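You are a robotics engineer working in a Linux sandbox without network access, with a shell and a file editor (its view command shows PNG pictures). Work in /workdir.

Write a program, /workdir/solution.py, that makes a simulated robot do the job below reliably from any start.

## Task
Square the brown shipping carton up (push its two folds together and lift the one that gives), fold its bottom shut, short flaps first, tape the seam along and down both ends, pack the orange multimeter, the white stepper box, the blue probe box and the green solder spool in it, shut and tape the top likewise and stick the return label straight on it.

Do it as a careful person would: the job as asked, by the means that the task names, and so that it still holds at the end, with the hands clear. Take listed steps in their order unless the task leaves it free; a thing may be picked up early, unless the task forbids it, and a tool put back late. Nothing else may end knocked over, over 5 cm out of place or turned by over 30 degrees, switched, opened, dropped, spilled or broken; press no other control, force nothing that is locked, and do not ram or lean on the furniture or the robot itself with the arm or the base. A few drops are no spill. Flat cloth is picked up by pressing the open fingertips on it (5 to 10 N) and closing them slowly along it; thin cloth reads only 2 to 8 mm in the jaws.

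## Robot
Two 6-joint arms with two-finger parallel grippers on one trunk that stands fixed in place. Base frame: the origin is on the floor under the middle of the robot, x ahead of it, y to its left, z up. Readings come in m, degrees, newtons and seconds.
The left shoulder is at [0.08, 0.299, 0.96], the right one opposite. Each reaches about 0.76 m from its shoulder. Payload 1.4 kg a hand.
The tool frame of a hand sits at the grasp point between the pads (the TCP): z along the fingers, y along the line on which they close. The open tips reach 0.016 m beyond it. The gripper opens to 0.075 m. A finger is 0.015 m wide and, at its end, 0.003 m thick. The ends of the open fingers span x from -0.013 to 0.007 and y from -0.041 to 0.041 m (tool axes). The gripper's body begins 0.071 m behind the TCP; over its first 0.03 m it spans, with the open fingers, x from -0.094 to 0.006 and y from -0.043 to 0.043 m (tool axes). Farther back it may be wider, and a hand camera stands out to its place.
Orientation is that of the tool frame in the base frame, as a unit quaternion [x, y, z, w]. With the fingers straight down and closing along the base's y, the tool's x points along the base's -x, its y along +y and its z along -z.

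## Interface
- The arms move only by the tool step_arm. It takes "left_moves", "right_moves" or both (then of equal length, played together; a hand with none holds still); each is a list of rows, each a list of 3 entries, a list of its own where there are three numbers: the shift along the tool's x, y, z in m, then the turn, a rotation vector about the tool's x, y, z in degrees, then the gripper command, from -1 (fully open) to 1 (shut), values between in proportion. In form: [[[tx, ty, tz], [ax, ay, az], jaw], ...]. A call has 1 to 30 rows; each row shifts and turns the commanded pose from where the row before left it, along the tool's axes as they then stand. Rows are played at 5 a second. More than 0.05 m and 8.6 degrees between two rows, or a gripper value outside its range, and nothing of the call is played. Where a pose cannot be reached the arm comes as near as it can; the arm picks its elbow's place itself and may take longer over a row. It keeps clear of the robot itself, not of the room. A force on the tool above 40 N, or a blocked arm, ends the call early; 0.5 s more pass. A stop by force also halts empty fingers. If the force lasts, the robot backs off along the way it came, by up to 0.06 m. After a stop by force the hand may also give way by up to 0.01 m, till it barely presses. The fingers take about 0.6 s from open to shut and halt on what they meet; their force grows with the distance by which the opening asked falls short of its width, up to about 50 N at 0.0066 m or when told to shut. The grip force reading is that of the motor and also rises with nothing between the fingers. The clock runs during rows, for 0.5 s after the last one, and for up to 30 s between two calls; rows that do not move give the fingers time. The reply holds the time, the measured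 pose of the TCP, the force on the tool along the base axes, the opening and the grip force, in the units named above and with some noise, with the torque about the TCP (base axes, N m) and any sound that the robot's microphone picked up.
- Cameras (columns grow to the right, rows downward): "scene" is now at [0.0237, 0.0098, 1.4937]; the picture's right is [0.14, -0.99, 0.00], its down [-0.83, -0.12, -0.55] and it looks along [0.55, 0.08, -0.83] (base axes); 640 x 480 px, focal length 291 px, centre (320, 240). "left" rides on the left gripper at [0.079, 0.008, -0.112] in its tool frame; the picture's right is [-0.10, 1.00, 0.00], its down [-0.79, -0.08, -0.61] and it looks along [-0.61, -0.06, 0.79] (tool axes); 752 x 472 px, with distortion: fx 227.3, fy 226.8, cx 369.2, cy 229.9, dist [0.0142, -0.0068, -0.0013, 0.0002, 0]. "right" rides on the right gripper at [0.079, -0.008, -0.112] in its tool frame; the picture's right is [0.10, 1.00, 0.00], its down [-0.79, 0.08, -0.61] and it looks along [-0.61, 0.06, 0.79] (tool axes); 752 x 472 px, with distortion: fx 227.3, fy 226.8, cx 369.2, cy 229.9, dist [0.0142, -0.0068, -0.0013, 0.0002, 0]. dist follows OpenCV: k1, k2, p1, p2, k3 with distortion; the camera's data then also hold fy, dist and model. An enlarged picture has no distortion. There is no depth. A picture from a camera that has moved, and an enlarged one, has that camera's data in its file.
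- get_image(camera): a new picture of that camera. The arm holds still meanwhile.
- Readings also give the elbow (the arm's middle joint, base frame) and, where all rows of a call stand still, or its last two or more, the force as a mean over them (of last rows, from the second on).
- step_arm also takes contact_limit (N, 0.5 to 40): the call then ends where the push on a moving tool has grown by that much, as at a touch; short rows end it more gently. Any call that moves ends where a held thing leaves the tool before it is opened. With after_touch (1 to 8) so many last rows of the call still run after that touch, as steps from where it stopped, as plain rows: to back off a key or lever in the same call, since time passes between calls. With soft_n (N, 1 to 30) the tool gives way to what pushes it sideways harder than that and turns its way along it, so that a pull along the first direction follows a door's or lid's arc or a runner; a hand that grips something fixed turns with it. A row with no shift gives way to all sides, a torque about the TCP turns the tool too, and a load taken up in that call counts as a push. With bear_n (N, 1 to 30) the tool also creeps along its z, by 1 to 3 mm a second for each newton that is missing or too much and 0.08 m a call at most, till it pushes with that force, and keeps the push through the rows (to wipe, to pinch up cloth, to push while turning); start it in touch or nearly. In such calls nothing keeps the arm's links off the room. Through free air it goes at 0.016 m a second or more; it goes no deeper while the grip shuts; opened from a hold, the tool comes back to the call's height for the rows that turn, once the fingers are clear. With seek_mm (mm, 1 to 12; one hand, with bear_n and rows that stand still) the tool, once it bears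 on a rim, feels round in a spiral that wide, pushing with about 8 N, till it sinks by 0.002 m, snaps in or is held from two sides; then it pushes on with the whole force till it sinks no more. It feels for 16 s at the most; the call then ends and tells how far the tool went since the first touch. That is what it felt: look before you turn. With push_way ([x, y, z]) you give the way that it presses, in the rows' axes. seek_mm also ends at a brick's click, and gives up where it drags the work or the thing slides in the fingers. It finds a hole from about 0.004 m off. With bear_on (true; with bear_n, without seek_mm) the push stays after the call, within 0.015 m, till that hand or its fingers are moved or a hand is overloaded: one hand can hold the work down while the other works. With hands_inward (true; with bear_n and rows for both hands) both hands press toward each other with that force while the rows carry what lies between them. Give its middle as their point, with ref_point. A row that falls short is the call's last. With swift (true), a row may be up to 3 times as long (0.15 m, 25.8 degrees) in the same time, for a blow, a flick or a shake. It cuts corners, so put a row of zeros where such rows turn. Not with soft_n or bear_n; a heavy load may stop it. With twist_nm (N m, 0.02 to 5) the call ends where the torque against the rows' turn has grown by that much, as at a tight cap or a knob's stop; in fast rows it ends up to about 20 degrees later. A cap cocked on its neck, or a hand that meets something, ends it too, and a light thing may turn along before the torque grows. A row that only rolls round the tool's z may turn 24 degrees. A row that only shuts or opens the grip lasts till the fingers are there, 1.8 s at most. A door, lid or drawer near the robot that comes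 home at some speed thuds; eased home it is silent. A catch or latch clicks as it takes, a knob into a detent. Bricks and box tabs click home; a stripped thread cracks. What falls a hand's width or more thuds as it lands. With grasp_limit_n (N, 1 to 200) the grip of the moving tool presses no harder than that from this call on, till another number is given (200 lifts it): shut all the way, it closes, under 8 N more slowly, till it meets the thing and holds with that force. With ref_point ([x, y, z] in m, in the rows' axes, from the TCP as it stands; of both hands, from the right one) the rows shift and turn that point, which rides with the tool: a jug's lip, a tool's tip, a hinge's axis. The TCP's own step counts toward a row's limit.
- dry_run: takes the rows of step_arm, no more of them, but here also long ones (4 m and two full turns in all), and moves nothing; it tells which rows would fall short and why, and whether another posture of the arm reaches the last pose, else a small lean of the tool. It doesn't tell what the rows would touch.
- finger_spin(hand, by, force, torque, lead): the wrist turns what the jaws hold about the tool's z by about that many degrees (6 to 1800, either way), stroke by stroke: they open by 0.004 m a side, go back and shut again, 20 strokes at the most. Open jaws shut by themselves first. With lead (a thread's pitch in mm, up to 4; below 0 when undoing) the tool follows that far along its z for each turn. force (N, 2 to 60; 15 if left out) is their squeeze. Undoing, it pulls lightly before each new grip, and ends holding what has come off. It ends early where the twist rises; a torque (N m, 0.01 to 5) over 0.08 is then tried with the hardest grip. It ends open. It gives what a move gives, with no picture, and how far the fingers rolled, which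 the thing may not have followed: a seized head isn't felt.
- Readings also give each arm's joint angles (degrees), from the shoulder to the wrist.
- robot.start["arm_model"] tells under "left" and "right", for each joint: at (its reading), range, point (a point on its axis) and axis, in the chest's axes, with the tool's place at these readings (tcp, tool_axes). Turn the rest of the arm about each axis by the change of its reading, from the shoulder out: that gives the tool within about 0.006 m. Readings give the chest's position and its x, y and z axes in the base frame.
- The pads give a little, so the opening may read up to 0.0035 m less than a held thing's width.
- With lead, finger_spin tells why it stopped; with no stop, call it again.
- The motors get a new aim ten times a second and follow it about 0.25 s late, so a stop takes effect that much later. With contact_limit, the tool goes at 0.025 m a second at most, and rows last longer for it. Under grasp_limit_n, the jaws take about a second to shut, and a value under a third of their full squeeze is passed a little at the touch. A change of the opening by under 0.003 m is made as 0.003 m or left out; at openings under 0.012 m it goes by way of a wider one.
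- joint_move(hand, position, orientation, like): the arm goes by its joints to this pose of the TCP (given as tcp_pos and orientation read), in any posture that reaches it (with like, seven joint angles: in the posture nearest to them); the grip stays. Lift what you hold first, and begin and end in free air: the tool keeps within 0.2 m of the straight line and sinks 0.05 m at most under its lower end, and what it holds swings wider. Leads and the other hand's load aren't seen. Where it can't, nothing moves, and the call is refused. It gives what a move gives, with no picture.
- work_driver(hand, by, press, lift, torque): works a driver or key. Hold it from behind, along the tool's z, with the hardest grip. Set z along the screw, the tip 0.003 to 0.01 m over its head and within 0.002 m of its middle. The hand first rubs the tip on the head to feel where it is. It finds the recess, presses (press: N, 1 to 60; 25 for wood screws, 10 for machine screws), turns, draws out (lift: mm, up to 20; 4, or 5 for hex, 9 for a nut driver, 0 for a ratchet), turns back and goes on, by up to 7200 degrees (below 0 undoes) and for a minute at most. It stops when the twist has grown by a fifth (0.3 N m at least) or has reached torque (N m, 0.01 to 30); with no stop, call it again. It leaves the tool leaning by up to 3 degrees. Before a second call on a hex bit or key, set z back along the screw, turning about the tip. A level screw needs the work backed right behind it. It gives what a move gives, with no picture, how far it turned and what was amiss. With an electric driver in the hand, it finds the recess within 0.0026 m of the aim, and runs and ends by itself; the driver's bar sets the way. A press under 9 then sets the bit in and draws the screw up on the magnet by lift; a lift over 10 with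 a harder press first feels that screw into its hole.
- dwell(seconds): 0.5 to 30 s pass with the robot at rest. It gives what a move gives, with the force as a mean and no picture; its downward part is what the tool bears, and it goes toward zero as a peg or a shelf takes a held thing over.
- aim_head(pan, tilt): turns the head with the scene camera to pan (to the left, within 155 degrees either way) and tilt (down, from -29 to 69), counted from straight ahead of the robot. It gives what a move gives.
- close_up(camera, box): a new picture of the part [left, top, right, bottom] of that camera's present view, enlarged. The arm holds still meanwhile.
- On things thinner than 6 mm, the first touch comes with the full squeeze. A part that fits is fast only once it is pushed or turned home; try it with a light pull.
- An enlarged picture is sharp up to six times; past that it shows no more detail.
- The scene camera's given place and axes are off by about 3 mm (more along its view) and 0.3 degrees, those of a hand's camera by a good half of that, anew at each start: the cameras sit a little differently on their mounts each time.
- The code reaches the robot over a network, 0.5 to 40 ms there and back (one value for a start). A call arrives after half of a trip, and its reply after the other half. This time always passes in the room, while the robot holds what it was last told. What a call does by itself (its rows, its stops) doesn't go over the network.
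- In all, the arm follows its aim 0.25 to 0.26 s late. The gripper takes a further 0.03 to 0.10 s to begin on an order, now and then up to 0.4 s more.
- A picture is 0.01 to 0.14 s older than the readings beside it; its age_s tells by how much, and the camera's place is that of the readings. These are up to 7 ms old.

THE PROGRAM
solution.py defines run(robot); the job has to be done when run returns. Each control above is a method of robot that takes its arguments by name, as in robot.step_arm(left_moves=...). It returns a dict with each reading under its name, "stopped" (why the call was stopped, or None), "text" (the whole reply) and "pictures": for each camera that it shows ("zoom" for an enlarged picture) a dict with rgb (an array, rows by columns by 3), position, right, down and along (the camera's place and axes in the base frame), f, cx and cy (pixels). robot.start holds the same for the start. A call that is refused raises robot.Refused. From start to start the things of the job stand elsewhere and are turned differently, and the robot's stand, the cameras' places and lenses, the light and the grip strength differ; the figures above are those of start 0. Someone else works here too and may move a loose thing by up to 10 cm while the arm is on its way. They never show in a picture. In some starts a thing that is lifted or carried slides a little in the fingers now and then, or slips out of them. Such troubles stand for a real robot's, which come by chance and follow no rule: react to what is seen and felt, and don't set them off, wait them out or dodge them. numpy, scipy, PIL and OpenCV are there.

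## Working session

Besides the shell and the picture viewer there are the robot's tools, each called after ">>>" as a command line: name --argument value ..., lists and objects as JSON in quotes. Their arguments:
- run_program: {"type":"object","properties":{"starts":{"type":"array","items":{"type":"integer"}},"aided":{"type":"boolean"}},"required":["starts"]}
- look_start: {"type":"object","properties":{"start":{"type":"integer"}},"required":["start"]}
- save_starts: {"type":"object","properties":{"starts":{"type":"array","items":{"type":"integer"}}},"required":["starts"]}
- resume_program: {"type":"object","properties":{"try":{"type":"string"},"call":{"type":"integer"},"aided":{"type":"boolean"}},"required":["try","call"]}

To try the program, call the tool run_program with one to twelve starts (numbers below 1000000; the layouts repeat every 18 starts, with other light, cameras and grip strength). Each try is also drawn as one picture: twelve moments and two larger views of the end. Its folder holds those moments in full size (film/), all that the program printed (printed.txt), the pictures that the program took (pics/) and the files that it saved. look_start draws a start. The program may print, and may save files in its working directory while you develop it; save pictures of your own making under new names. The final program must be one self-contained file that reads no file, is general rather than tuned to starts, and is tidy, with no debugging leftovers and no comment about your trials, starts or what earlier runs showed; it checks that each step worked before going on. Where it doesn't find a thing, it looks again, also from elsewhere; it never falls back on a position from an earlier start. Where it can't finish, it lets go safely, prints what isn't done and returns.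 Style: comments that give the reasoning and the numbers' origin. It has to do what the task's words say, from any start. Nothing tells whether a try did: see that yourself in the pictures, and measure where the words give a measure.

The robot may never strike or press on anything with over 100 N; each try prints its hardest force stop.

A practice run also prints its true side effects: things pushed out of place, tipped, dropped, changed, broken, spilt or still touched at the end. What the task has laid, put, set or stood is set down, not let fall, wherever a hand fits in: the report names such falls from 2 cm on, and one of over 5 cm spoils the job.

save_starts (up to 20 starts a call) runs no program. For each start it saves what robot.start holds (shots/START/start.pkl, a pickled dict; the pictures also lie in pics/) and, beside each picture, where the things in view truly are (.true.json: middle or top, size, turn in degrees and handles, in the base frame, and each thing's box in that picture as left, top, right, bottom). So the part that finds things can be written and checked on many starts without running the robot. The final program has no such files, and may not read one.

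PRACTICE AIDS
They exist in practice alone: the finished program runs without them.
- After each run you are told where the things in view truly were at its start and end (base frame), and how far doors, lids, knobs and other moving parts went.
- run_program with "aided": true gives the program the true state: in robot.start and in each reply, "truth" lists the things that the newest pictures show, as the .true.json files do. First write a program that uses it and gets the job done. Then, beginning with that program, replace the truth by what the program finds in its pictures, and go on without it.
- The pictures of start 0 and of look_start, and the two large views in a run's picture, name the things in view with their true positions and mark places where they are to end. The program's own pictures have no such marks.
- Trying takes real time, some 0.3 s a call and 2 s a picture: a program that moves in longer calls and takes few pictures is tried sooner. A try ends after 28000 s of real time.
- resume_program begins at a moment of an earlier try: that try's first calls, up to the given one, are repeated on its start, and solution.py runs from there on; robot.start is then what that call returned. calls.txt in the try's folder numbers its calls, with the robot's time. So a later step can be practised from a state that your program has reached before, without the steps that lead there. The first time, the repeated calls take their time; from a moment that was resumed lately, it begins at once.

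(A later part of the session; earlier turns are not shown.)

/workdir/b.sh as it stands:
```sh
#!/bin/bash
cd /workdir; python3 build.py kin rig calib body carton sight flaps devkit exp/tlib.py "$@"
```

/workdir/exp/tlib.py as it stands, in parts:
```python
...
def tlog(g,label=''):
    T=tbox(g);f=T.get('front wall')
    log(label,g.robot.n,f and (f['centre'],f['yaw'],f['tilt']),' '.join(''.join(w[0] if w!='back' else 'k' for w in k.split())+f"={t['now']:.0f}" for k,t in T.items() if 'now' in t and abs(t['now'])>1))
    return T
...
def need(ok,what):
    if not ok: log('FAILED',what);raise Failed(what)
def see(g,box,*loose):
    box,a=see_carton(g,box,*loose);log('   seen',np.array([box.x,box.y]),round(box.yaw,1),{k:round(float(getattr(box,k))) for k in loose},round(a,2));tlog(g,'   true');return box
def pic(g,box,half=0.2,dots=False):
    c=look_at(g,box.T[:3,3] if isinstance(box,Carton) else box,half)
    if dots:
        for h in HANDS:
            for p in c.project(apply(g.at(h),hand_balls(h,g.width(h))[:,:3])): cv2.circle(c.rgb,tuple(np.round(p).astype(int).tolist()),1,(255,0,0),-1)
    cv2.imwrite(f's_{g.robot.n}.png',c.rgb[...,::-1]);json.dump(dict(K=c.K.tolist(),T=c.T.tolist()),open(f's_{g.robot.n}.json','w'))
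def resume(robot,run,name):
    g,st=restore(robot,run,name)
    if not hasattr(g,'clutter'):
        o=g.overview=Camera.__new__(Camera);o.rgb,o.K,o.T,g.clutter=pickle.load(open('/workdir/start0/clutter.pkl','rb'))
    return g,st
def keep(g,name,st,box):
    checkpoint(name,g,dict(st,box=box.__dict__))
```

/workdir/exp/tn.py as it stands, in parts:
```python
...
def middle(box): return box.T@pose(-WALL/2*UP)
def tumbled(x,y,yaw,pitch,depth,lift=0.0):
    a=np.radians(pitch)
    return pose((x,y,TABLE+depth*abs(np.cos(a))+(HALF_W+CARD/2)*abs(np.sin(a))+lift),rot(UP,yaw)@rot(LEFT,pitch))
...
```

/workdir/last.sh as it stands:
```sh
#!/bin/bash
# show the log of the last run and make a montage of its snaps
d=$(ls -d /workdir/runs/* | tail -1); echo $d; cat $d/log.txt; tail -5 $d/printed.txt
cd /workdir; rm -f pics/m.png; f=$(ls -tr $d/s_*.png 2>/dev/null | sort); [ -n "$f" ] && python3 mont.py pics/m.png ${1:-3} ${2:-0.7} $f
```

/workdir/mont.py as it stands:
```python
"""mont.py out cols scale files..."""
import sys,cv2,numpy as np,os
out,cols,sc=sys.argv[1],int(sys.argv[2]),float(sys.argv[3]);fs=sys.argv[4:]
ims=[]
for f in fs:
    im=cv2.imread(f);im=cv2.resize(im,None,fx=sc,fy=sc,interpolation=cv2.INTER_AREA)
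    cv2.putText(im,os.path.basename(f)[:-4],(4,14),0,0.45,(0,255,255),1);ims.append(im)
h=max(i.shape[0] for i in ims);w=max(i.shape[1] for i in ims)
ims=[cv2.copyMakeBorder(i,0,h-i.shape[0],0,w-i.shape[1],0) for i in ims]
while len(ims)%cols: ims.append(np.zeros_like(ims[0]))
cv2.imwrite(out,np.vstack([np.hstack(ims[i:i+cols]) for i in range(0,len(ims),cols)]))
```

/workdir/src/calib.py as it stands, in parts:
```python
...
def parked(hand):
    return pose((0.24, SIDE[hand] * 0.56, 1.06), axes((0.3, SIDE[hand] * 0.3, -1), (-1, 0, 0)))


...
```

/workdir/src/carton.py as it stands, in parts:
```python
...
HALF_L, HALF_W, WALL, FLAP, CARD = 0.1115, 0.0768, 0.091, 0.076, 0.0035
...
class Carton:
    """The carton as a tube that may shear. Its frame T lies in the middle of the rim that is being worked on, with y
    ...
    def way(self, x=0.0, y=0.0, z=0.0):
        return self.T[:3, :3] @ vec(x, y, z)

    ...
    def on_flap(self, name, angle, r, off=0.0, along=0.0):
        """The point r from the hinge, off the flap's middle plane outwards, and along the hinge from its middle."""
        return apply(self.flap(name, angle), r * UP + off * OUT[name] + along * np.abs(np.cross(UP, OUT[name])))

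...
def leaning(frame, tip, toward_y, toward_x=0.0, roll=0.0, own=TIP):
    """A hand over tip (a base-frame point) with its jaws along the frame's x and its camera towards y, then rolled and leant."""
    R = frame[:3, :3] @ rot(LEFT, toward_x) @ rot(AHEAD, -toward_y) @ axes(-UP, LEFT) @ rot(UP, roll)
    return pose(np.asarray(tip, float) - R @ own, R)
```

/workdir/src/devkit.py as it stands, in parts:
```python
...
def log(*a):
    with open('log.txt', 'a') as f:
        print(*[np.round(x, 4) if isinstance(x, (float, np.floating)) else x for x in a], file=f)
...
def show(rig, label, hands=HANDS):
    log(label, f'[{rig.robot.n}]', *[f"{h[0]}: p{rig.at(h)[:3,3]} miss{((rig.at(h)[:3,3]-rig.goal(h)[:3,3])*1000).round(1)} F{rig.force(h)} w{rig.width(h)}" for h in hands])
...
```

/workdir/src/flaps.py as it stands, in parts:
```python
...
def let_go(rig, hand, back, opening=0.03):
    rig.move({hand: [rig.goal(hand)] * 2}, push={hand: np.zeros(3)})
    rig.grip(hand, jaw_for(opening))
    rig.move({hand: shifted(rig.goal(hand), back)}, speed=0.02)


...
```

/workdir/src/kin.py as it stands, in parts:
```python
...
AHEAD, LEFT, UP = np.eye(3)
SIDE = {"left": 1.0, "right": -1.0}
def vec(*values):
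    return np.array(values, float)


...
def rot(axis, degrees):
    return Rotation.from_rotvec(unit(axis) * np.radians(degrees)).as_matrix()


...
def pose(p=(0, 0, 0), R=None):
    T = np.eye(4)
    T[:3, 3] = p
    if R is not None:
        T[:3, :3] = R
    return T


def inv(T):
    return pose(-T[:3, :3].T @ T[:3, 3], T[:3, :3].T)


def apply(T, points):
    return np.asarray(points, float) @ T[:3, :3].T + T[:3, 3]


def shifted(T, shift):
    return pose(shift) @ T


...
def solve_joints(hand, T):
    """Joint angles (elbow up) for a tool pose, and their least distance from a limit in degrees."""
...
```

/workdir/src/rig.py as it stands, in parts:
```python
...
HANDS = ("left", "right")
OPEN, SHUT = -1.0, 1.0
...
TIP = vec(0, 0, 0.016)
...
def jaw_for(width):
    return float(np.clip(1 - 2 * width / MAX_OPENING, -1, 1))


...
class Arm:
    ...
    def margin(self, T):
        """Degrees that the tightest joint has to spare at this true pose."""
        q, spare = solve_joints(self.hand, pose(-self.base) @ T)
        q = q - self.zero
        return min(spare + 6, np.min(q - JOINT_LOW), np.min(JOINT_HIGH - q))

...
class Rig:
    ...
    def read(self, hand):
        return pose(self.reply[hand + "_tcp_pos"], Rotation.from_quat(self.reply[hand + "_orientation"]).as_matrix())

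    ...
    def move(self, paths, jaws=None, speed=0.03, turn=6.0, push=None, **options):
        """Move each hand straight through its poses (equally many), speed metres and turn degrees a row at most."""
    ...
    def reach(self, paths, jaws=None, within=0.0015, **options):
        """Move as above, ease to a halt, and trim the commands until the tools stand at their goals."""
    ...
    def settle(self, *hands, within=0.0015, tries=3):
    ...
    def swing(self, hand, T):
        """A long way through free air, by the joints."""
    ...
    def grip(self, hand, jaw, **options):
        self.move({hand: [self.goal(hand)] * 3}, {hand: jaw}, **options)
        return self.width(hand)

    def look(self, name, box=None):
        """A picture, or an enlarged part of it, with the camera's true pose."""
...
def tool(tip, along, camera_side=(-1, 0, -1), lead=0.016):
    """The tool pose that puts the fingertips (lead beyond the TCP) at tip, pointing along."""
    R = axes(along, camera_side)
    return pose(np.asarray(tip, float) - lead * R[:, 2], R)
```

View /workdir/pics/m.png

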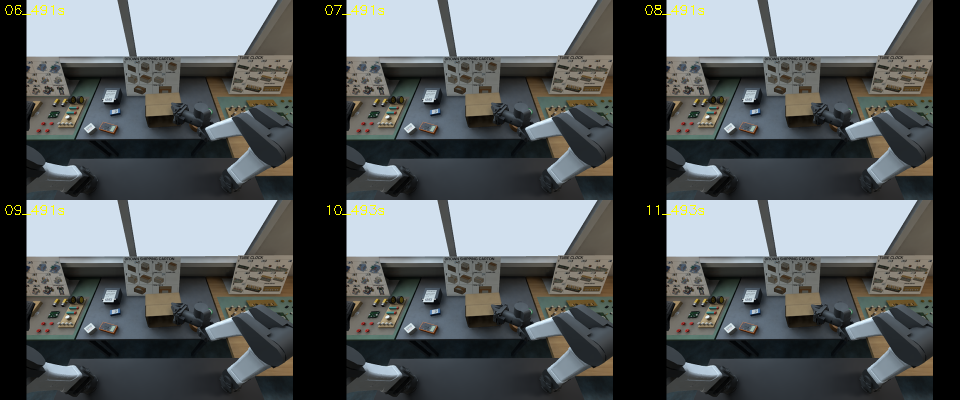

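```bash
cd /workdir && cat > t17.py <<'EOF'
import sys; sys.path.insert(0,'src')
from flaps import *
exec(open('exp/tn.py').read())
np.set_printoptions(precision=3,suppress=True,linewidth=200)
def M(h,T): return solve_joints(h,T)[1]
for h in HANDS:
  s=SIDE[h]
  for x,y,yaw in ((0.47,-0.03,0),(0.47,0.03,0),(0.47,-0.03,-20),(0.47,-0.03,20),(0.52,-0.03,0)):
    box=Carton(x,y,yaw,lying=True,under=90)
    print(h,x,y,yaw,[(lean,[round(M(h,leaning(box.T,box.on_flap('far',0,0.048,0,s*0.035),s*lean,e,90-s*90))) for e in (0,10,20)]) for lean in (35,50,60,70)])
# short flap pinch
for h in HANDS:
  s=SIDE[h]
  for x,y,yaw in ((0.47,-0.03,0),(0.47,0.03,0),(0.52,-0.03,0)):
    box=Carton(x,y,yaw,lying=True,under=90)
    print(h,x,y,[ (gam,round(M(h,tool(box.on_flap(h,0,0.048,0,0.04),rot(UP,yaw)@rot(LEFT,gam)@AHEAD)))) for gam in (0,15,30,45)])
EOF
python3 t17.py
```

```text
left 0.47 -0.03 0 [(35, [-19, 2, 23]), (50, [-24, -7, 12]), (60, [-24, -10, 6]), (70, [-22, -11, 2])]
left 0.47 0.03 0 [(35, [-32, -8, 12]), (50, [-36, -16, 8]), (60, [-34, -17, 3]), (70, [-29, -16, 0])]
left 0.47 -0.03 -20 [(35, [-26, -3, 17]), (50, [-22, -1, 21]), (60, [-17, 3, 25]), (70, [-11, 10, 14])]
left 0.47 -0.03 20 [(35, [-2, 21, 40]), (50, [-10, 6, 22]), (60, [-15, -2, 11]), (70, [-18, -9, 1])]
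left 0.52 -0.03 0 [(35, [-12, 7, 27]), (50, [-15, 1, 18]), (60, [-14, -1, 13]), (70, [-12, -2, 10])]
right 0.47 -0.03 0 [(35, [-32, -8, 12]), (50, [-36, -16, 8]), (60, [-34, -17, 3]), (70, [-29, -16, 0])]
right 0.47 0.03 0 [(35, [-19, 2, 23]), (50, [-24, -7, 12]), (60, [-24, -10, 6]), (70, [-22, -11, 2])]
right 0.47 -0.03 -20 [(35, [-13, 11, 28]), (50, [-22, -5, 14]), (60, [-27, -13, 3]), (70, [-30, -20, -7])]
right 0.47 -0.03 20 [(35, [-35, -8, 11]), (50, [-27, -1, 17]), (60, [-20, 10, 15]), (70, [-13, -1, -14])]
right 0.52 -0.03 0 [(35, [-22, -1, 20]), (50, [-23, -6, 14]), (60, [-21, -6, 11]), (70, [-17, -4, 9])]
left 0.47 -0.03 [(0, -19), (15, 22), (30, 33), (45, 46)]
left 0.47 0.03 [(0, -33), (15, 11), (30, 22), (45, 36)]
left 0.52 -0.03 [(0, -12), (15, 30), (30, 40), (45, 54)]
right 0.47 -0.03 [(0, -33), (15, 11), (30, 22), (45, 36)]
right 0.47 0.03 [(0, -19), (15, 22), (30, 33), (45, 46)]
right 0.52 -0.03 [(0, -22), (15, 20), (30, 30), (45, 45)]
```

```bash
cd /workdir && cat > exp/e38.py <<'EOF'
def raise_up(g,box,to,h='left',e0=15,lean=35):
    s=SIDE[h];depth=WALL/2+(CARD/2 if box.under else FLAP)
    own=lambda e:inv(middle(box))@leaning(box.T,box.on_flap('far',0,0.045,0,s*0.01),s*lean,e,90-90*s)
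    C0=middle(box);edge=apply(C0,(-HALF_W-CARD/2,0,-depth));axis=box.way(y=1)
    tipped=lambda a:pose(edge,rot(axis,a))@pose(-edge)@C0
    T=shifted(C0@own(e0),-0.003*UP);back=box.way(0.012,s*0.02,0.05)
    g.arm[h].push_at=TIP;g.swing(h,shifted(T,back+0.06*UP));g.move({h:shifted(T,back)},{h:jaw_for(0.05)});g.reach({h:T},speed=0.015);pic(g,box,0.15,True);show(g,'in',[h]);tlog(g,'in')
    g.grip(h,SHUT);need(g.grip(h,SHUT)>0.0015,'raise pinch');tlog(g,'shut');show(g,'shut',[h])
    p=tipped(e0)[:3,3];path=[]
    for s in np.linspace(0,1,9):
        x,y,yaw=vec(*p[:2],box.yaw)+min(1,1.3*s)*(vec(to.x,to.y,to.yaw)-vec(*p[:2],box.yaw))
        path.append(tumbled(x,y,yaw,(e0-90)*(1-s),depth,0.025*max(np.sin(np.pi*s),0)**0.6)@own(0))
    log('margins',round(g.arm[h].margin(T)),[round(g.arm[h].margin(T)) for T in path])
    for part in (path[:1],path[1:3],path[3:6],path[6:]):
        g.move({h:part},speed=0.01,turn=4);show(g,'p',[h]);tlog(g)
    g.settle(h);pic(g,to,0.2)
    return to
def trial(robot):
    g,st=resume(robot,'071_start0','lying');box=Carton(**st['box'])
    box=raise_up(g,box,Carton(0.43,-0.0,0,box.skew,False,90))
    let_go(g,'left',vec(0,0.02,0.06));g.swing('left',parked('left'))
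    box=see(g,box);pic(g,box);keep(g,'upright',st,box)
    c=g.look('scene');cv2.imwrite('s_999.png',c.rgb[...,::-1])
EOF
./b.sh exp/gunlib.py exp/flib.py exp/tp.py exp/tn.py exp/e38.py
```

```text
(no output)
```

>>> resume_program --try "071_start0" --call 451 --aided true

```text
start 0: the program ran to its end; ended at 514 s after 31 calls; force stops 0; side effects: none; picture: runs/073_start0/film.png
truly, at the start (base frame, m): brown shipping carton middle [0.487, 0.125, 0.742], turned -90.0 degrees; orange multimeter middle [0.372, 0.333, 0.755], turned 164.0 degrees; brown shipping carton inside top [0.447, 0.125, 0.818], turned -90.0 degrees; white stepper box middle [0.362, 0.445, 0.759], turned -40.0 degrees; blue probe box middle [0.495, 0.316, 0.752], turned -167.0 degrees; green solder spool middle [0.492, -0.36, 0.754], turned -75.0 degrees; return label middle [0.597, 0.36, 0.815], turned -90.0 degrees; brown shipping carton back bottom flap middle [0.403, -0.025, 0.751], turned to 0.0 degrees (shut 90.0, open 0.0); brown shipping carton left bottom flap middle [0.407, 0.16, 0.748], turned to 0.0 degrees (shut 90.0, open 0.0); brown shipping carton front bottom flap middle [0.403, 0.125, 0.742], turned to 0.0 degrees (shut 90.0, open 0.0); brown shipping carton back wall middle [0.487, -0.025, 0.751], turned to 178.0 degrees (shut 90.0, open 0.0); brown shipping carton left wall middle [0.487, 0.16, 0.748], turned to 2.0 degrees (shut 90.0, open 0.0); brown shipping carton left top flap middle [0.567, 0.16, 0.748], turned to 0.0 degrees (shut 90.0, open 0.0); brown shipping carton back top flap middle [0.571, -0.025, 0.751], turned to 0.0 degrees (shut 90.0, open 0.0); white sleeve middle [0.399, 0.586, 0.762], turned 90.0 degrees;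 label feeder middle [0.623, 0.36, 0.777], turned -90.0 degrees
truly, at the end (base frame, m): brown shipping carton middle [0.504, 0.0, 0.787], turned -91.0 degrees; orange multimeter middle [0.372, 0.333, 0.755], turned 164.0 degrees; white stepper box middle [0.362, 0.445, 0.759], turned -40.0 degrees; blue probe box middle [0.495, 0.316, 0.752], turned -167.0 degrees; green solder spool middle [0.492, -0.36, 0.754], turned -75.0 degrees; return label middle [0.597, 0.36, 0.815], turned -90.0 degrees; white sleeve middle [0.399, 0.586, 0.762], turned 90.0 degrees; white sleeve middle [0.399, 0.612, 0.762], turned 90.0 degrees; white sleeve middle [0.399, 0.638, 0.762], turned 90.0 degrees; digit tube middle [0.457, -0.565, 0.778], turned -104.0 degrees; digit tube middle [0.457, -0.519, 0.778], turned -82.0 degrees; white sleeve middle [0.399, 0.664, 0.762], turned 90.0 degrees; digit tube middle [0.457, -0.611, 0.778], turned -65.0 degrees; ball castor middle [0.444, 0.625, 0.765], turned -90.0 degrees; red thumb nut middle [0.358, 0.734, 0.746], turned -90.0 degrees; digit tube middle [0.509, -0.565, 0.778], turned -78.0 degrees
truly, parts that move: brown shipping carton back bottom flap turns from 90 (shut) to 0 (open) degrees: 0 at the start, 0 to 0 on the way, 0 at the end; brown shipping carton left bottom flap turns from 90 (shut) to 0 (open) degrees: 0 at the start, 0 to 89.8 on the way, 89.7 at the end; brown shipping carton front bottom flap turns from 90 (shut) to 0 (open) degrees: 0 at the start, 0 to 90.1 on the way, 90 at the end; brown shipping carton back wall turns from 90 (shut) to 0 (open) degrees: 178 at the start, 92.6 to 178 on the way, 92.6 at the end; brown shipping carton left wall turns from 90 (shut) to 0 (open) degrees: 2 at the start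, 2 to 87.4 on the way, 87.4 at the end; brown shipping carton left top flap turns from 90 (shut) to 0 (open) degrees: 0 at the start, 0 to 0 on the way, -0 at the end; brown shipping carton back top flap turns from 90 (shut) to 0 (open) degrees: 0 at the start, 0 to 1.4 on the way, 1.4 at the end; brown shipping carton front top flap turns from 90 (shut) to 0 (open) degrees: -0.3 at the start, -11.5 to 3.1 on the way, 0.7 at the end
```

```bash
cd /workdir && ./last.sh 2 0.7
```

```text
/workdir/runs/073_start0
in [458] l: p[ 0.3598 -0.0207  0.8959] miss[-1.3 -0.8  0.2] F[-0.01  0.07  2.38] w0.0499
in 459 ([0.464, -0.033, 0.895], -87.0, 180) lw=87 fbf=90 lbf=90 rw=87 kw=93
shut 462 ([0.465, -0.032, 0.896], -86.0, 180) ftf=-12 lw=87 fbf=90 lbf=90 rw=87 rbf=90
shut [462] l: p[ 0.3624 -0.0203  0.9043] miss[ 1.3 -0.4  8.5] F[-0.56  0.03  4.96] w0.0027
margins 16 [-23, -8, 4, 15, 25, 34, 43, 47, 40]
p [463] l: p[ 0.4022 -0.0174  0.9215] miss[-2.5 18.  -8.4] F[-4.3  5.   3. ] w0.0025
 464 ([0.502, 0.009, 0.936], -44.0, 117) ftf=3 rtf=2 lw=87 fbf=90 ktf=1 lbf=90 rw=87 kw=93
p [465] l: p[ 0.4234 -0.0165  0.9729] miss[ 0.5  0.4 -1.9] F[ 0.2 -0.3 -6.6] w0.0025
 466 ([0.523, -0.009, 0.953], -88.0, 113) ftf=2 rtf=1 lw=87 fbf=90 ktf=1 lbf=90 rw=87 kw=93
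p [467] l: p[0.4731 0.0127 0.9892] miss[14.5  5.6 17.5] F[-5.8  5.6 -0.5] w0.0025
 468 ([0.549, 0.016, 0.92], -104.0, 128) rtf=1 lw=87 fbf=90 ktf=1 lbf=90 rw=87 kw=93
p [469] l: p[0.5103 0.0238 0.891 ] miss[3.5 4.6 0.2] F[-11.1   5.7  -3.3] w0.0025
 470 ([0.508, 0.006, 0.788], -90.0, 90) ftf=1 rtf=1 lw=87 fbf=90 ktf=1 lbf=90 rw=87 kw=93
   seen [0.4304 0.0006] 1.1 {} 0.84
   true 480 ([0.504, 0.0, 0.787], -91.0, 90) 
CHECKPOINT upright call 481 t 513.6
```

View /workdir/pics/m.png

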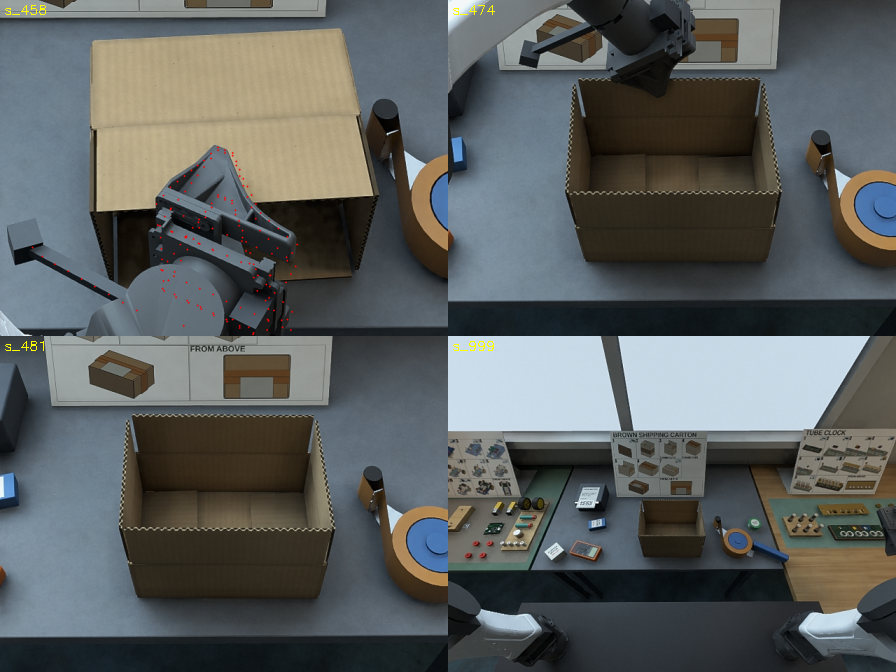

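```bash
cd /workdir && cat tt2.py && python3 tt2.py | cut -c1-230; cat dev.py world.py | head -90
```

```text
import json,glob,pickle,numpy as np
for s in range(18):
    T={}
    for f in glob.glob(f'shots/{s}/pics/*.true.json'):
        d=json.load(open(f))
        for t in (d if isinstance(d,list) else d.get('things',d)): T[t['name']]=t
    def p(n):
        t=T.get(n)
        if not t: return '      --       '
        c=t.get('centre') or t.get('middle');return f"{c[0]:.2f},{c[1]:+.2f},{t.get('yaw',0):+4.0f}"
    print(s,'|'.join(p(n) for n in ('brown shipping carton','blue tape gun','green solder spool','orange multimeter','white stepper box','blue probe box','return label','label feeder')))
print({k:{a:b for a,b in v.items() if a!='box'} for k,v in T.items() if 'gun' in k or 'label' in k or 'spool' in k})
0 0.49,+0.12, -90|      --       |0.49,-0.36, -75|0.37,+0.33,+164|0.36,+0.45, -40|0.49,+0.32,-167|0.60,+0.36, -90|0.62,+0.36, -90
1 0.40,+0.02, -80|      --       |0.49,-0.50,  -4|0.35,+0.22, +94|0.35,+0.37, +26|0.48,+0.38,-136|0.49,+0.26,-101|0.52,+0.26,-101
2 0.49,+0.12, -90|      --       |0.49,-0.36, -75|0.40,+0.39, -80|0.44,+0.48, -81|0.52,+0.33,-179|0.60,+0.36, -90|      --       
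3 0.49,-0.01, -68|      --       |0.50,-0.49,+175|0.46,+0.20, -74|0.57,+0.23, -19|0.50,+0.36, -65|0.69,+0.26, -61|      --       
4 0.47,+0.13, -78|0.51,-0.20,  +5|0.37,-0.35,-171|0.41,+0.39,+167|0.38,+0.51,-147|0.53,+0.44, -86|0.64,+0.43,-111|      --       
5 0.34,+0.01, -86|      --       |0.41,-0.46, -84|0.47,+0.23,-163|0.35,+0.25, -44|0.37,+0.36, +50|0.58,+0.27, -96|      --       
6       --       |0.51,-0.31, +10|0.53,-0.45,+135|0.47,+0.27,+180|0.34,+0.41,  -2|0.33,+0.31, -10|0.60,+0.31, -90|0.62,+0.31, -90
7 0.44,+0.07, -90|      --       |0.45,-0.45, -12|0.38,+0.24, +78|0.37,+0.46, +54|0.34,+0.37, +60|0.55,+0.31, -90|0.57,+0.31, -90
8 0.40,+0.10, -91|      --       |0.39,-0.40,-159|0.43,+0.44,+166|0.34,+0.40,-118|0.32,+0.29,+146|0.55,+0.38,-109|0.57,+0.37,-109
9 0.47,+0.13, -87|      --       |0.48,-0.40, -18|0.48,+0.32,-129|0.38,+0.46,+117|0.48,+0.45,-137|0.60,+0.39,-100|0.63,+0.39,-100
10 0.52,+0.06, -89|      --       |0.47,-0.46,-151|0.53,+0.26, -66|0.45,+0.36, -94|0.55,+0.42,-175|0.67,+0.33, -60|      --       
11 0.39,+0.03, -87|0.47,-0.30,  +3|0.53,-0.42, -54|0.41,+0.26,  +5|0.31,+0.35, +26|0.49,+0.39,  -7|0.57,+0.33, -91|      --       
12       --       |      --       |0.55,-0.43,  -4|0.39,+0.24,+106|0.38,+0.42, -37|0.52,+0.28,+102|0.63,+0.31, -73|      --       
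13       --       |      --       |0.54,-0.31, -75|0.51,+0.40,-106|0.39,+0.54, +62|0.54,+0.48, +95|0.65,+0.41, -90|0.67,+0.41, -90
14 0.49,-0.03, -80|      --       |0.52,-0.55,  -2|0.54,+0.32,+102|0.42,+0.20,+138|0.53,+0.18,+104|0.66,+0.19, -89|      --       
15 0.46,+0.08, -77|      --       |0.45,-0.36, -99|0.46,+0.37,+133|0.57,+0.40, -24|0.46,+0.48, -74|0.72,+0.35, -96|      --       
16 0.43,+0.04, -75|      --       |0.55,-0.41, -83|0.43,+0.27,  -3|0.44,+0.41, -50|0.52,+0.39,  +3|0.59,+0.30, -90|      --       
17 0.37,+0.18, -87|      --       |0.49,-0.33, +20|0.34,+0.41, -92|0.41,+0.51, -20|0.32,+0.50,+161|0.55,+0.41, -88|      --       
{'green solder spool': {'name': 'green solder spool', 'centre': [0.494, -0.331, 0.754], 'size': [0.052, 0.052, 0.028], 'yaw': 20.0, 'tilt': 0, 'foot_top_z': [0.74, 0.768]}, 'return label': {'name': 'return label', 'centre': [0.55,
import sys,json,pickle,glob,os
sys.path.insert(0,'/workdir/src')
from kin import *
from rig import *
np.set_printoptions(precision=4,suppress=True,linewidth=170)
def load(f):
    f=f[:-4] if f.endswith('.png') else f
    d=json.load(open(f+'.json'));d['rgb']=cv2.imread(f+'.png')[...,::-1]
    return Camera(d)
def ortho(c,x0,x1,y0,y1,z,res):
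    xs=np.arange(x1,x0,-res);ys=np.arange(y1,y0,-res)
    P=np.stack([*np.meshgrid(xs,ys,indexing='ij'),np.full((len(xs),len(ys)),z)],-1)
    uv=c.project(P).astype(np.float32)
    return cv2.remap(c.rgb,uv[...,0],uv[...,1],cv2.INTER_CUBIC)
def save(f,rgb): cv2.imwrite(f,np.ascontiguousarray(rgb[...,::-1]))
def grid(im,x1,y1,res,step=0.02):
    im=im.copy()
    for x in np.arange(np.floor(x1/step)*step,x1-im.shape[0]*res,-step):
        r=int(round((x1-x)/res));cv2.line(im,(0,r),(im.shape[1],r),(255,255,0),1);cv2.putText(im,f'{x:.2f}',(0,r-2),0,0.35,(255,255,255),1)
    for y in np.arange(np.floor(y1/step)*step,y1-im.shape[1]*res,-step):
        r=int(round((y1-y)/res));cv2.line(im,(r,0),(r,im.shape[0]),(255,255,0),1);cv2.putText(im,f'{y:.2f}',(r+1,10),0,0.35,(255,255,255),1)
    return im
def snap(f):
    f=f[:-4] if f.endswith('.png') else f
    d=json.load(open(f+'.json'));c=Camera.__new__(Camera);c.K=np.array(d['K']);c.T=np.array(d['T']);c.rgb=np.ascontiguousarray(cv2.imread(f+'.png')[...,::-1]);return c
def up(c,s):
    c2=Camera.__new__(Camera);c2.T=c.T;c2.K=c.K.copy();c2.K[:2]*=s;c2.K[:2,2]+=(s-1)/2;c2.rgb=cv2.resize(c.rgb,None,fx=s,fy=s,interpolation=cv2.INTER_CUBIC);return c2
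def poly(c,P,col=(255,0,0),closed=True):
    cv2.polylines(c.rgb,[(c.project(P)*16).astype(np.int32)],closed,col,1,cv2.LINE_AA,4)
def dot(c,P,col=(0,255,0)):
    for p in np.reshape(P,(-1,3)): cv2.circle(c.rgb,tuple((c.project(p)*16).astype(int)),32,col,-1,cv2.LINE_AA,4)
from dev import *
from body import *
def truth(n):
    out={}
    for f in glob.glob(f'/workdir/shots/{n}/**/*.true.json',recursive=True):
        d=json.load(open(f))
        for t in (d if isinstance(d,list) else d.get('things',[])): out[t['name']]=t
    return out
def blocks(n):
    t=truth(n);B=[]
    for k in ('orange multimeter','white stepper box','blue probe box','green solder spool','label feeder','return label'):
        if k in t: B.append(Block(k,pose(t[k]['centre'],rot(UP,t[k]['yaw'])),t[k]['size']))
    if 'blue tape gun' in t:
        g=t['blue tape gun'];R=rot(UP,g['yaw']);G=pose(vec(*g['centre'])+R@vec(-0.0794,-0.0124,0),R)
        B+=[Block('handle',G,(0.125,0.022,0.028)),Block('roll',G@pose((0.123,0.027,0)),(0.108,0.108,0.054),0.054),Block('roller',G@pose((0.21,-0.02,0)),(0.07,0.05,0.056))]
    return B
def report(hand,T,B,w=0.0):
    b=arm_balls(hand,T,w);d=sorted((round(1000*k.distance(b).min()),k.name) for k in B)
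    return f'm{solve_joints(hand,T)[1]:.0f} q{solve_joints(hand,T)[0].round(0)} {d[:2]} low{(b[:,2]-b[:,3]).min():.3f}'
```

```bash
cd /workdir && cat src/sight.py src/calib.py
```

```text
from carton import *


def silhouette(cam, blocks):
    mask = np.zeros(cam.rgb.shape[:2], np.uint8)
    for block in blocks:
        cv2.fillConvexPoly(mask, cv2.convexHull(np.round(16 * cam.project(block.corners())).astype(np.int32)), 1, cv2.LINE_8, 4)
    return closed(mask)


def in_view(rig, cam):
    """The pixels that no arm hides."""
    mask = np.ones(cam.rgb.shape[:2], np.uint8)
    for hand in HANDS:
        T, width = rig.at(hand), rig.width(hand)
        balls = arm_balls(hand, T, width)
        depth = apply(inv(cam.T), balls[:, :3])[:, 2]
        for centre, radius in zip(cam.project(balls[depth > 0.1, :3]), (cam.K[0, 0] * (balls[:, 3] + 0.012) / depth)[depth > 0.1]):
            cv2.circle(mask, tuple(np.round(centre).astype(int).tolist()), int(radius), 0, -1)
        fingers = apply(T, [(x, side * (width / 2 + thick), z) for x, z, thick in FINGER for side in (1, -1)])
        cv2.fillConvexPoly(mask, cv2.convexHull(np.round(cam.project(fingers)).astype(np.int32)), 0)
    return mask > 0


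def look_at(rig, point, half):
    """An enlarged head-camera picture that reaches about half metres above and below the point."""
    cam = rig.overview
    height, width = cam.rgb.shape[:2]
    reach = min(height / 2, cam.K[0, 0] * half / apply(inv(cam.T), point)[2]) * vec(width / height, 1)
    centre = np.clip(cam.project(point), reach, vec(width, height) - reach)
    return rig.look("scene", np.r_[centre - reach, centre + reach])


def balanced(rig, cam):
    """The picture smoothed, and scaled so that the bare table is (1, 1, 1)."""
    return cv2.GaussianBlur(cam.rgb.astype(np.float32), (0, 0), 1.2) / rig.grey.astype(np.float32)


def card_pixels(colour):
    # Red less blue is 0.17 or more of a card pixel's sum; the table's is 0 and the white poster's under 0.08.
    return colour[..., 0] - colour[..., 2] > 0.125 * colour.sum(-1) + 0.01


def carton_pixels(colour):
    """The card with its dark cut edges, and with the slots between the flaps filled in."""
    card = card_pixels(colour)
    grey = colour.mean(-1)
    dark_lines = grey < 0.72 * cv2.morphologyEx(grey, cv2.MORPH_CLOSE, np.ones((11, 11), np.uint8))
    return closed(card | (grown(card, 10) & dark_lines))


def fit(cam, seen, known, guess, steps, blurs=(16, 8, 4, 2)):
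    """Change the guess's fields (by about their steps at a time) until its silhouette covers the seen pixels.
    Gives the result and the share of its outline, where in view, that lies on theirs."""
    size = (seen.shape[1] // 2, seen.shape[0] // 2)

    def soft(mask, blur):
        return cv2.GaussianBlur(cv2.resize((mask * known).astype(np.float32), size, interpolation=cv2.INTER_AREA), (0, 0), blur / 2).ravel()

    def model(x):
        return replace(guess, **{name: getattr(guess, name) + step * value for (name, step), value in zip(steps.items(), x)})

    x = np.zeros(len(steps))
    for blur in blurs:
        target = soft(seen, blur)
        for _ in range(6):
            drawn = soft(silhouette(cam, model(x).blocks()), blur)
            slope = np.array([soft(silhouette(cam, model(x + e).blocks()), blur) - drawn for e in np.eye(len(x))])
            normal = slope @ slope.T
            change = np.linalg.solve(normal + (0.002 * normal.max() + 1e-6) * np.eye(len(x)), slope @ (target - drawn))
            x += np.clip(change, -blur, blur)
            if np.abs(change).max() < 0.03 * blur:
                break
    return model(x), agreement(silhouette(cam, model(x).blocks()), seen, known)


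def agreement(drawn, seen, known, band=5):
    """The share of the pixels just inside a drawn outline that are seen, less that of the pixels just outside."""
    depth = cv2.distanceTransform(np.uint8(drawn), cv2.DIST_L2, 3) - cv2.distanceTransform(np.uint8(~drawn), cv2.DIST_L2, 3)
    inside, outside = [seen[(np.abs(depth - side * band) < band / 2) & known] for side in (1, -1)]
    return float(inside.mean() - outside.mean()) if min(len(inside), len(outside)) > 50 else 0.0


def carried_over(mask, source, cam):
    """A mask of one head-camera picture as it lies in another (the head stands still)."""
    H = cam.K @ cam.T[:3, :3].T @ source.T[:3, :3] @ np.linalg.inv(source.K)
    return cv2.warpPerspective(mask.astype(np.float32), H, cam.rgb.shape[1::-1]) > 0.3


def grown(mask, pixels):
    return cv2.dilate(mask.astype(np.uint8), cv2.getStructuringElement(cv2.MORPH_ELLIPSE, (2 * pixels + 1,) * 2)) > 0


def closed(mask, pixels=7):
    square = np.ones((2 * pixels + 1,) * 2, np.uint8)
    return cv2.morphologyEx(mask.astype(np.uint8), cv2.MORPH_CLOSE, square) > 0


def note_clutter(rig, carton):
    """Card-coloured things other than the carton (the poster's drawings, the tape roll) are left out of later fits."""
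    cam = rig.overview
    rig.clutter = grown(card_pixels(balanced(rig, cam)) & ~grown(silhouette(cam, carton.blocks()), 4), 1)


def see_carton(rig, guess, *loose):
    """The carton's place, and the named other fields, from a fresh picture."""
    cam = look_at(rig, guess.T[:3, 3] - guess.way(z=WALL / 2), 0.19)
    steps = dict(x=0.002, y=0.002, yaw=1.0) | dict.fromkeys(loose, 2.0)
    known = in_view(rig, cam) & ~carried_over(rig.clutter, rig.overview, cam)
    return fit(cam, carton_pixels(balanced(rig, cam)), known, guess, steps)
from rig import *


def parked(hand):
    return pose((0.24, SIDE[hand] * 0.56, 1.06), axes((0.3, SIDE[hand] * 0.3, -1), (-1, 0, 0)))


# Left-hand poses (mirrored for the right) for the self-calibration: place of the TCP, point it aims at, roll.
# They spread each joint over the range that the job uses, and stay over 0.15 m above the table.
SURVEY = [((0.36, 0.38, 0.98), (0.55, 0.15, 0.74), -30), ((0.42, 0.28, 0.91), (0.48, 0.20, 0.74), 20),
          ((0.46, 0.22, 0.93), (0.50, -0.15, 0.80), -70), ((0.30, 0.22, 0.92), (0.62, 0.10, 0.76), 0),
          ((0.44, 0.08, 0.90), (0.48, 0.05, 0.74), -15), ((0.36, 0.05, 1.03), (0.60, 0.15, 0.76), 60),
          ((0.36, -0.06, 0.93), (0.52, -0.12, 0.74), 10), ((0.45, 0.0, 0.98), (0.62, -0.20, 0.80), -60),
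          ((0.28, 0.12, 0.92), (0.48, 0.0, 0.74), 85), ((0.44, 0.16, 1.04), (0.72, 0.05, 0.88), 15)]
# The gripper's own outline in its camera's picture.
OWN_GRIPPER = np.array([[150, 472], [160, 290], [275, 170], [335, 170], [335, 300], [405, 300], [405, 170], [465, 170], [585, 290], [595, 472]])


def features(cam, on_hand):
    grey = cv2.cvtColor(cam.rgb, cv2.COLOR_RGB2GRAY)
    mask = np.ones(grey.shape, np.uint8)
    if on_hand:
        cv2.fillPoly(mask, [OWN_GRIPPER], 0)
    else:
        grey = cv2.GaussianBlur(grey, (0, 0), 0.8)
    keys, descriptors = cv2.SIFT_create(1500, 3, 0.015, 10, 1.6, True).detectAndCompute(grey, mask)
    if len(keys) < 20:
        return None
    return cam.own_rays([k.pt for k in keys]), np.sqrt(descriptors / descriptors.sum(1, keepdims=True))


def match_features(found, first_hand):
    """Pairs of rays (picture, picture, ray, ray) that show the same point."""
    pairs = []
    for j in range(first_hand, len(found)):
        for i in range(j):
            if found[i] is None or found[j] is None:
                continue
            (rays_i, looks_i), (rays_j, looks_j) = found[i], found[j]
            distance = 2 - 2 * looks_i @ looks_j.T
            two = np.partition(distance, 1, axis=1)
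            clear = np.flatnonzero(two[:, 0] < 0.6 * two[:, 1])
            if len(clear) < 12:
                continue
            a, b = rays_i[clear], rays_j[distance[clear].argmin(1)]
            good = cv2.findEssentialMat(a[:, :2] / a[:, 2:], b[:, :2] / b[:, 2:], np.eye(3), cv2.RANSAC, 0.999, 0.004)[1]
            if good is not None and good.sum() >= 12:
                good = good[:, 0] > 0
                pairs.append((np.full(good.sum(), i), np.full(good.sum(), j), a[good], b[good]))
    if not pairs:
        raise Failed("the cameras show too little to calibrate the arms")
    return [np.concatenate(column) for column in zip(*pairs)]


def survey(rig):
    """Hand-camera pictures from many postures, each with its joint readings."""
    shots = []
    for hand in HANDS:
        mirror = vec(1, SIDE[hand], 1)
        for place, target, roll in SURVEY:
            place, target = mirror * place, mirror * target
            rig.swing(hand, pose(place, axes(target - place, (-1, 0, -1)) @ rot(UP, roll * SIDE[hand])))
            rig.reply = rig.robot.dwell(seconds=0.5)
            cam = Camera(rig.robot.get_image(camera=hand)["pictures"][hand])
            q = (rig.joints(hand) + solve_joints(hand, rig.read(hand))[0]) / 2
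            shots.append(dict(hand=hand, cam=cam, q=q, heading=np.tanh(2 * rig.lag(hand) / DEAD_BAND), seat=inv(rig.read(hand)) @ cam.T))
        rig.swing(hand, parked(hand))
    return shots


def calibrate(rig, tiles, shots):
    """Fit each arm's joint zeros, base shift and camera mount so that matched rays of all cameras meet."""
    i, j, a, b = match_features([features(c, False) for c in tiles] + [features(s["cam"], True) for s in shots], len(tiles))
    # Spread of each unknown: the wrist joints err by degrees, the mounts as the robot's description says.
    one_arm = [1, 1, 1, 3, 3, 3] + [0.015] * 3 + [0.0017] * 3 + [0.18] * 3
    spread = np.array(one_arm * 2 + [0.003] * 3 + [0.3] * 3)
    head_poses = [c.T for c in tiles]

    def cameras(x):
        x = x * spread
        for k, hand in enumerate(HANDS):
            arm, own = rig.arm[hand], x[15 * k:15 * k + 15]
            arm.zero, arm.base, arm.mount = own[:6], own[6:9], small_pose(own[9:])
        rig.head_mount = small_pose(x[30:])
        return np.array([T @ rig.head_mount for T in head_poses]
                        + [rig.arm[s["hand"]].true_pose(s["q"], s["heading"]) @ s["seat"] @ rig.arm[s["hand"]].mount for s in shots])

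    def misses(x):
        T = cameras(x)
        ray_a, ray_b = np.einsum("nij,nj->ni", T[i, :3, :3], a), np.einsum("nij,nj->ni", T[j, :3, :3], b)
        between = T[j, :3, 3] - T[i, :3, 3]
        plane_a, plane_b = np.cross(between, ray_a), np.cross(between, ray_b)
        return 227 * (plane_a * ray_b).sum(1) / np.sqrt((plane_a ** 2).sum(1) + (plane_b ** 2).sum(1))

    x = np.zeros(len(spread))
    for reach in (20, 8, 3, 1.5, 1, 0.7, 0.7):
        miss = misses(x)
        slope = np.array([(misses(x + 1e-3 * e) - miss) / 1e-3 for e in np.eye(len(x))]).T
        step = np.zeros(len(x))
        for _ in range(5):
            weight = 1 / (1 + ((miss + slope @ step) / reach) ** 2)
            step = -np.linalg.solve((slope.T * weight) @ slope + np.eye(len(x)), slope.T @ (weight * miss) + x)
        x += step
    error = np.median(np.abs(misses(x)))
    for cam, T in zip(tiles + [s["cam"] for s in shots], cameras(x)):
        cam.T = T
    for hand in HANDS:
        rig.arm[hand].goal = rig.at(hand)
    return error, len(i)
```

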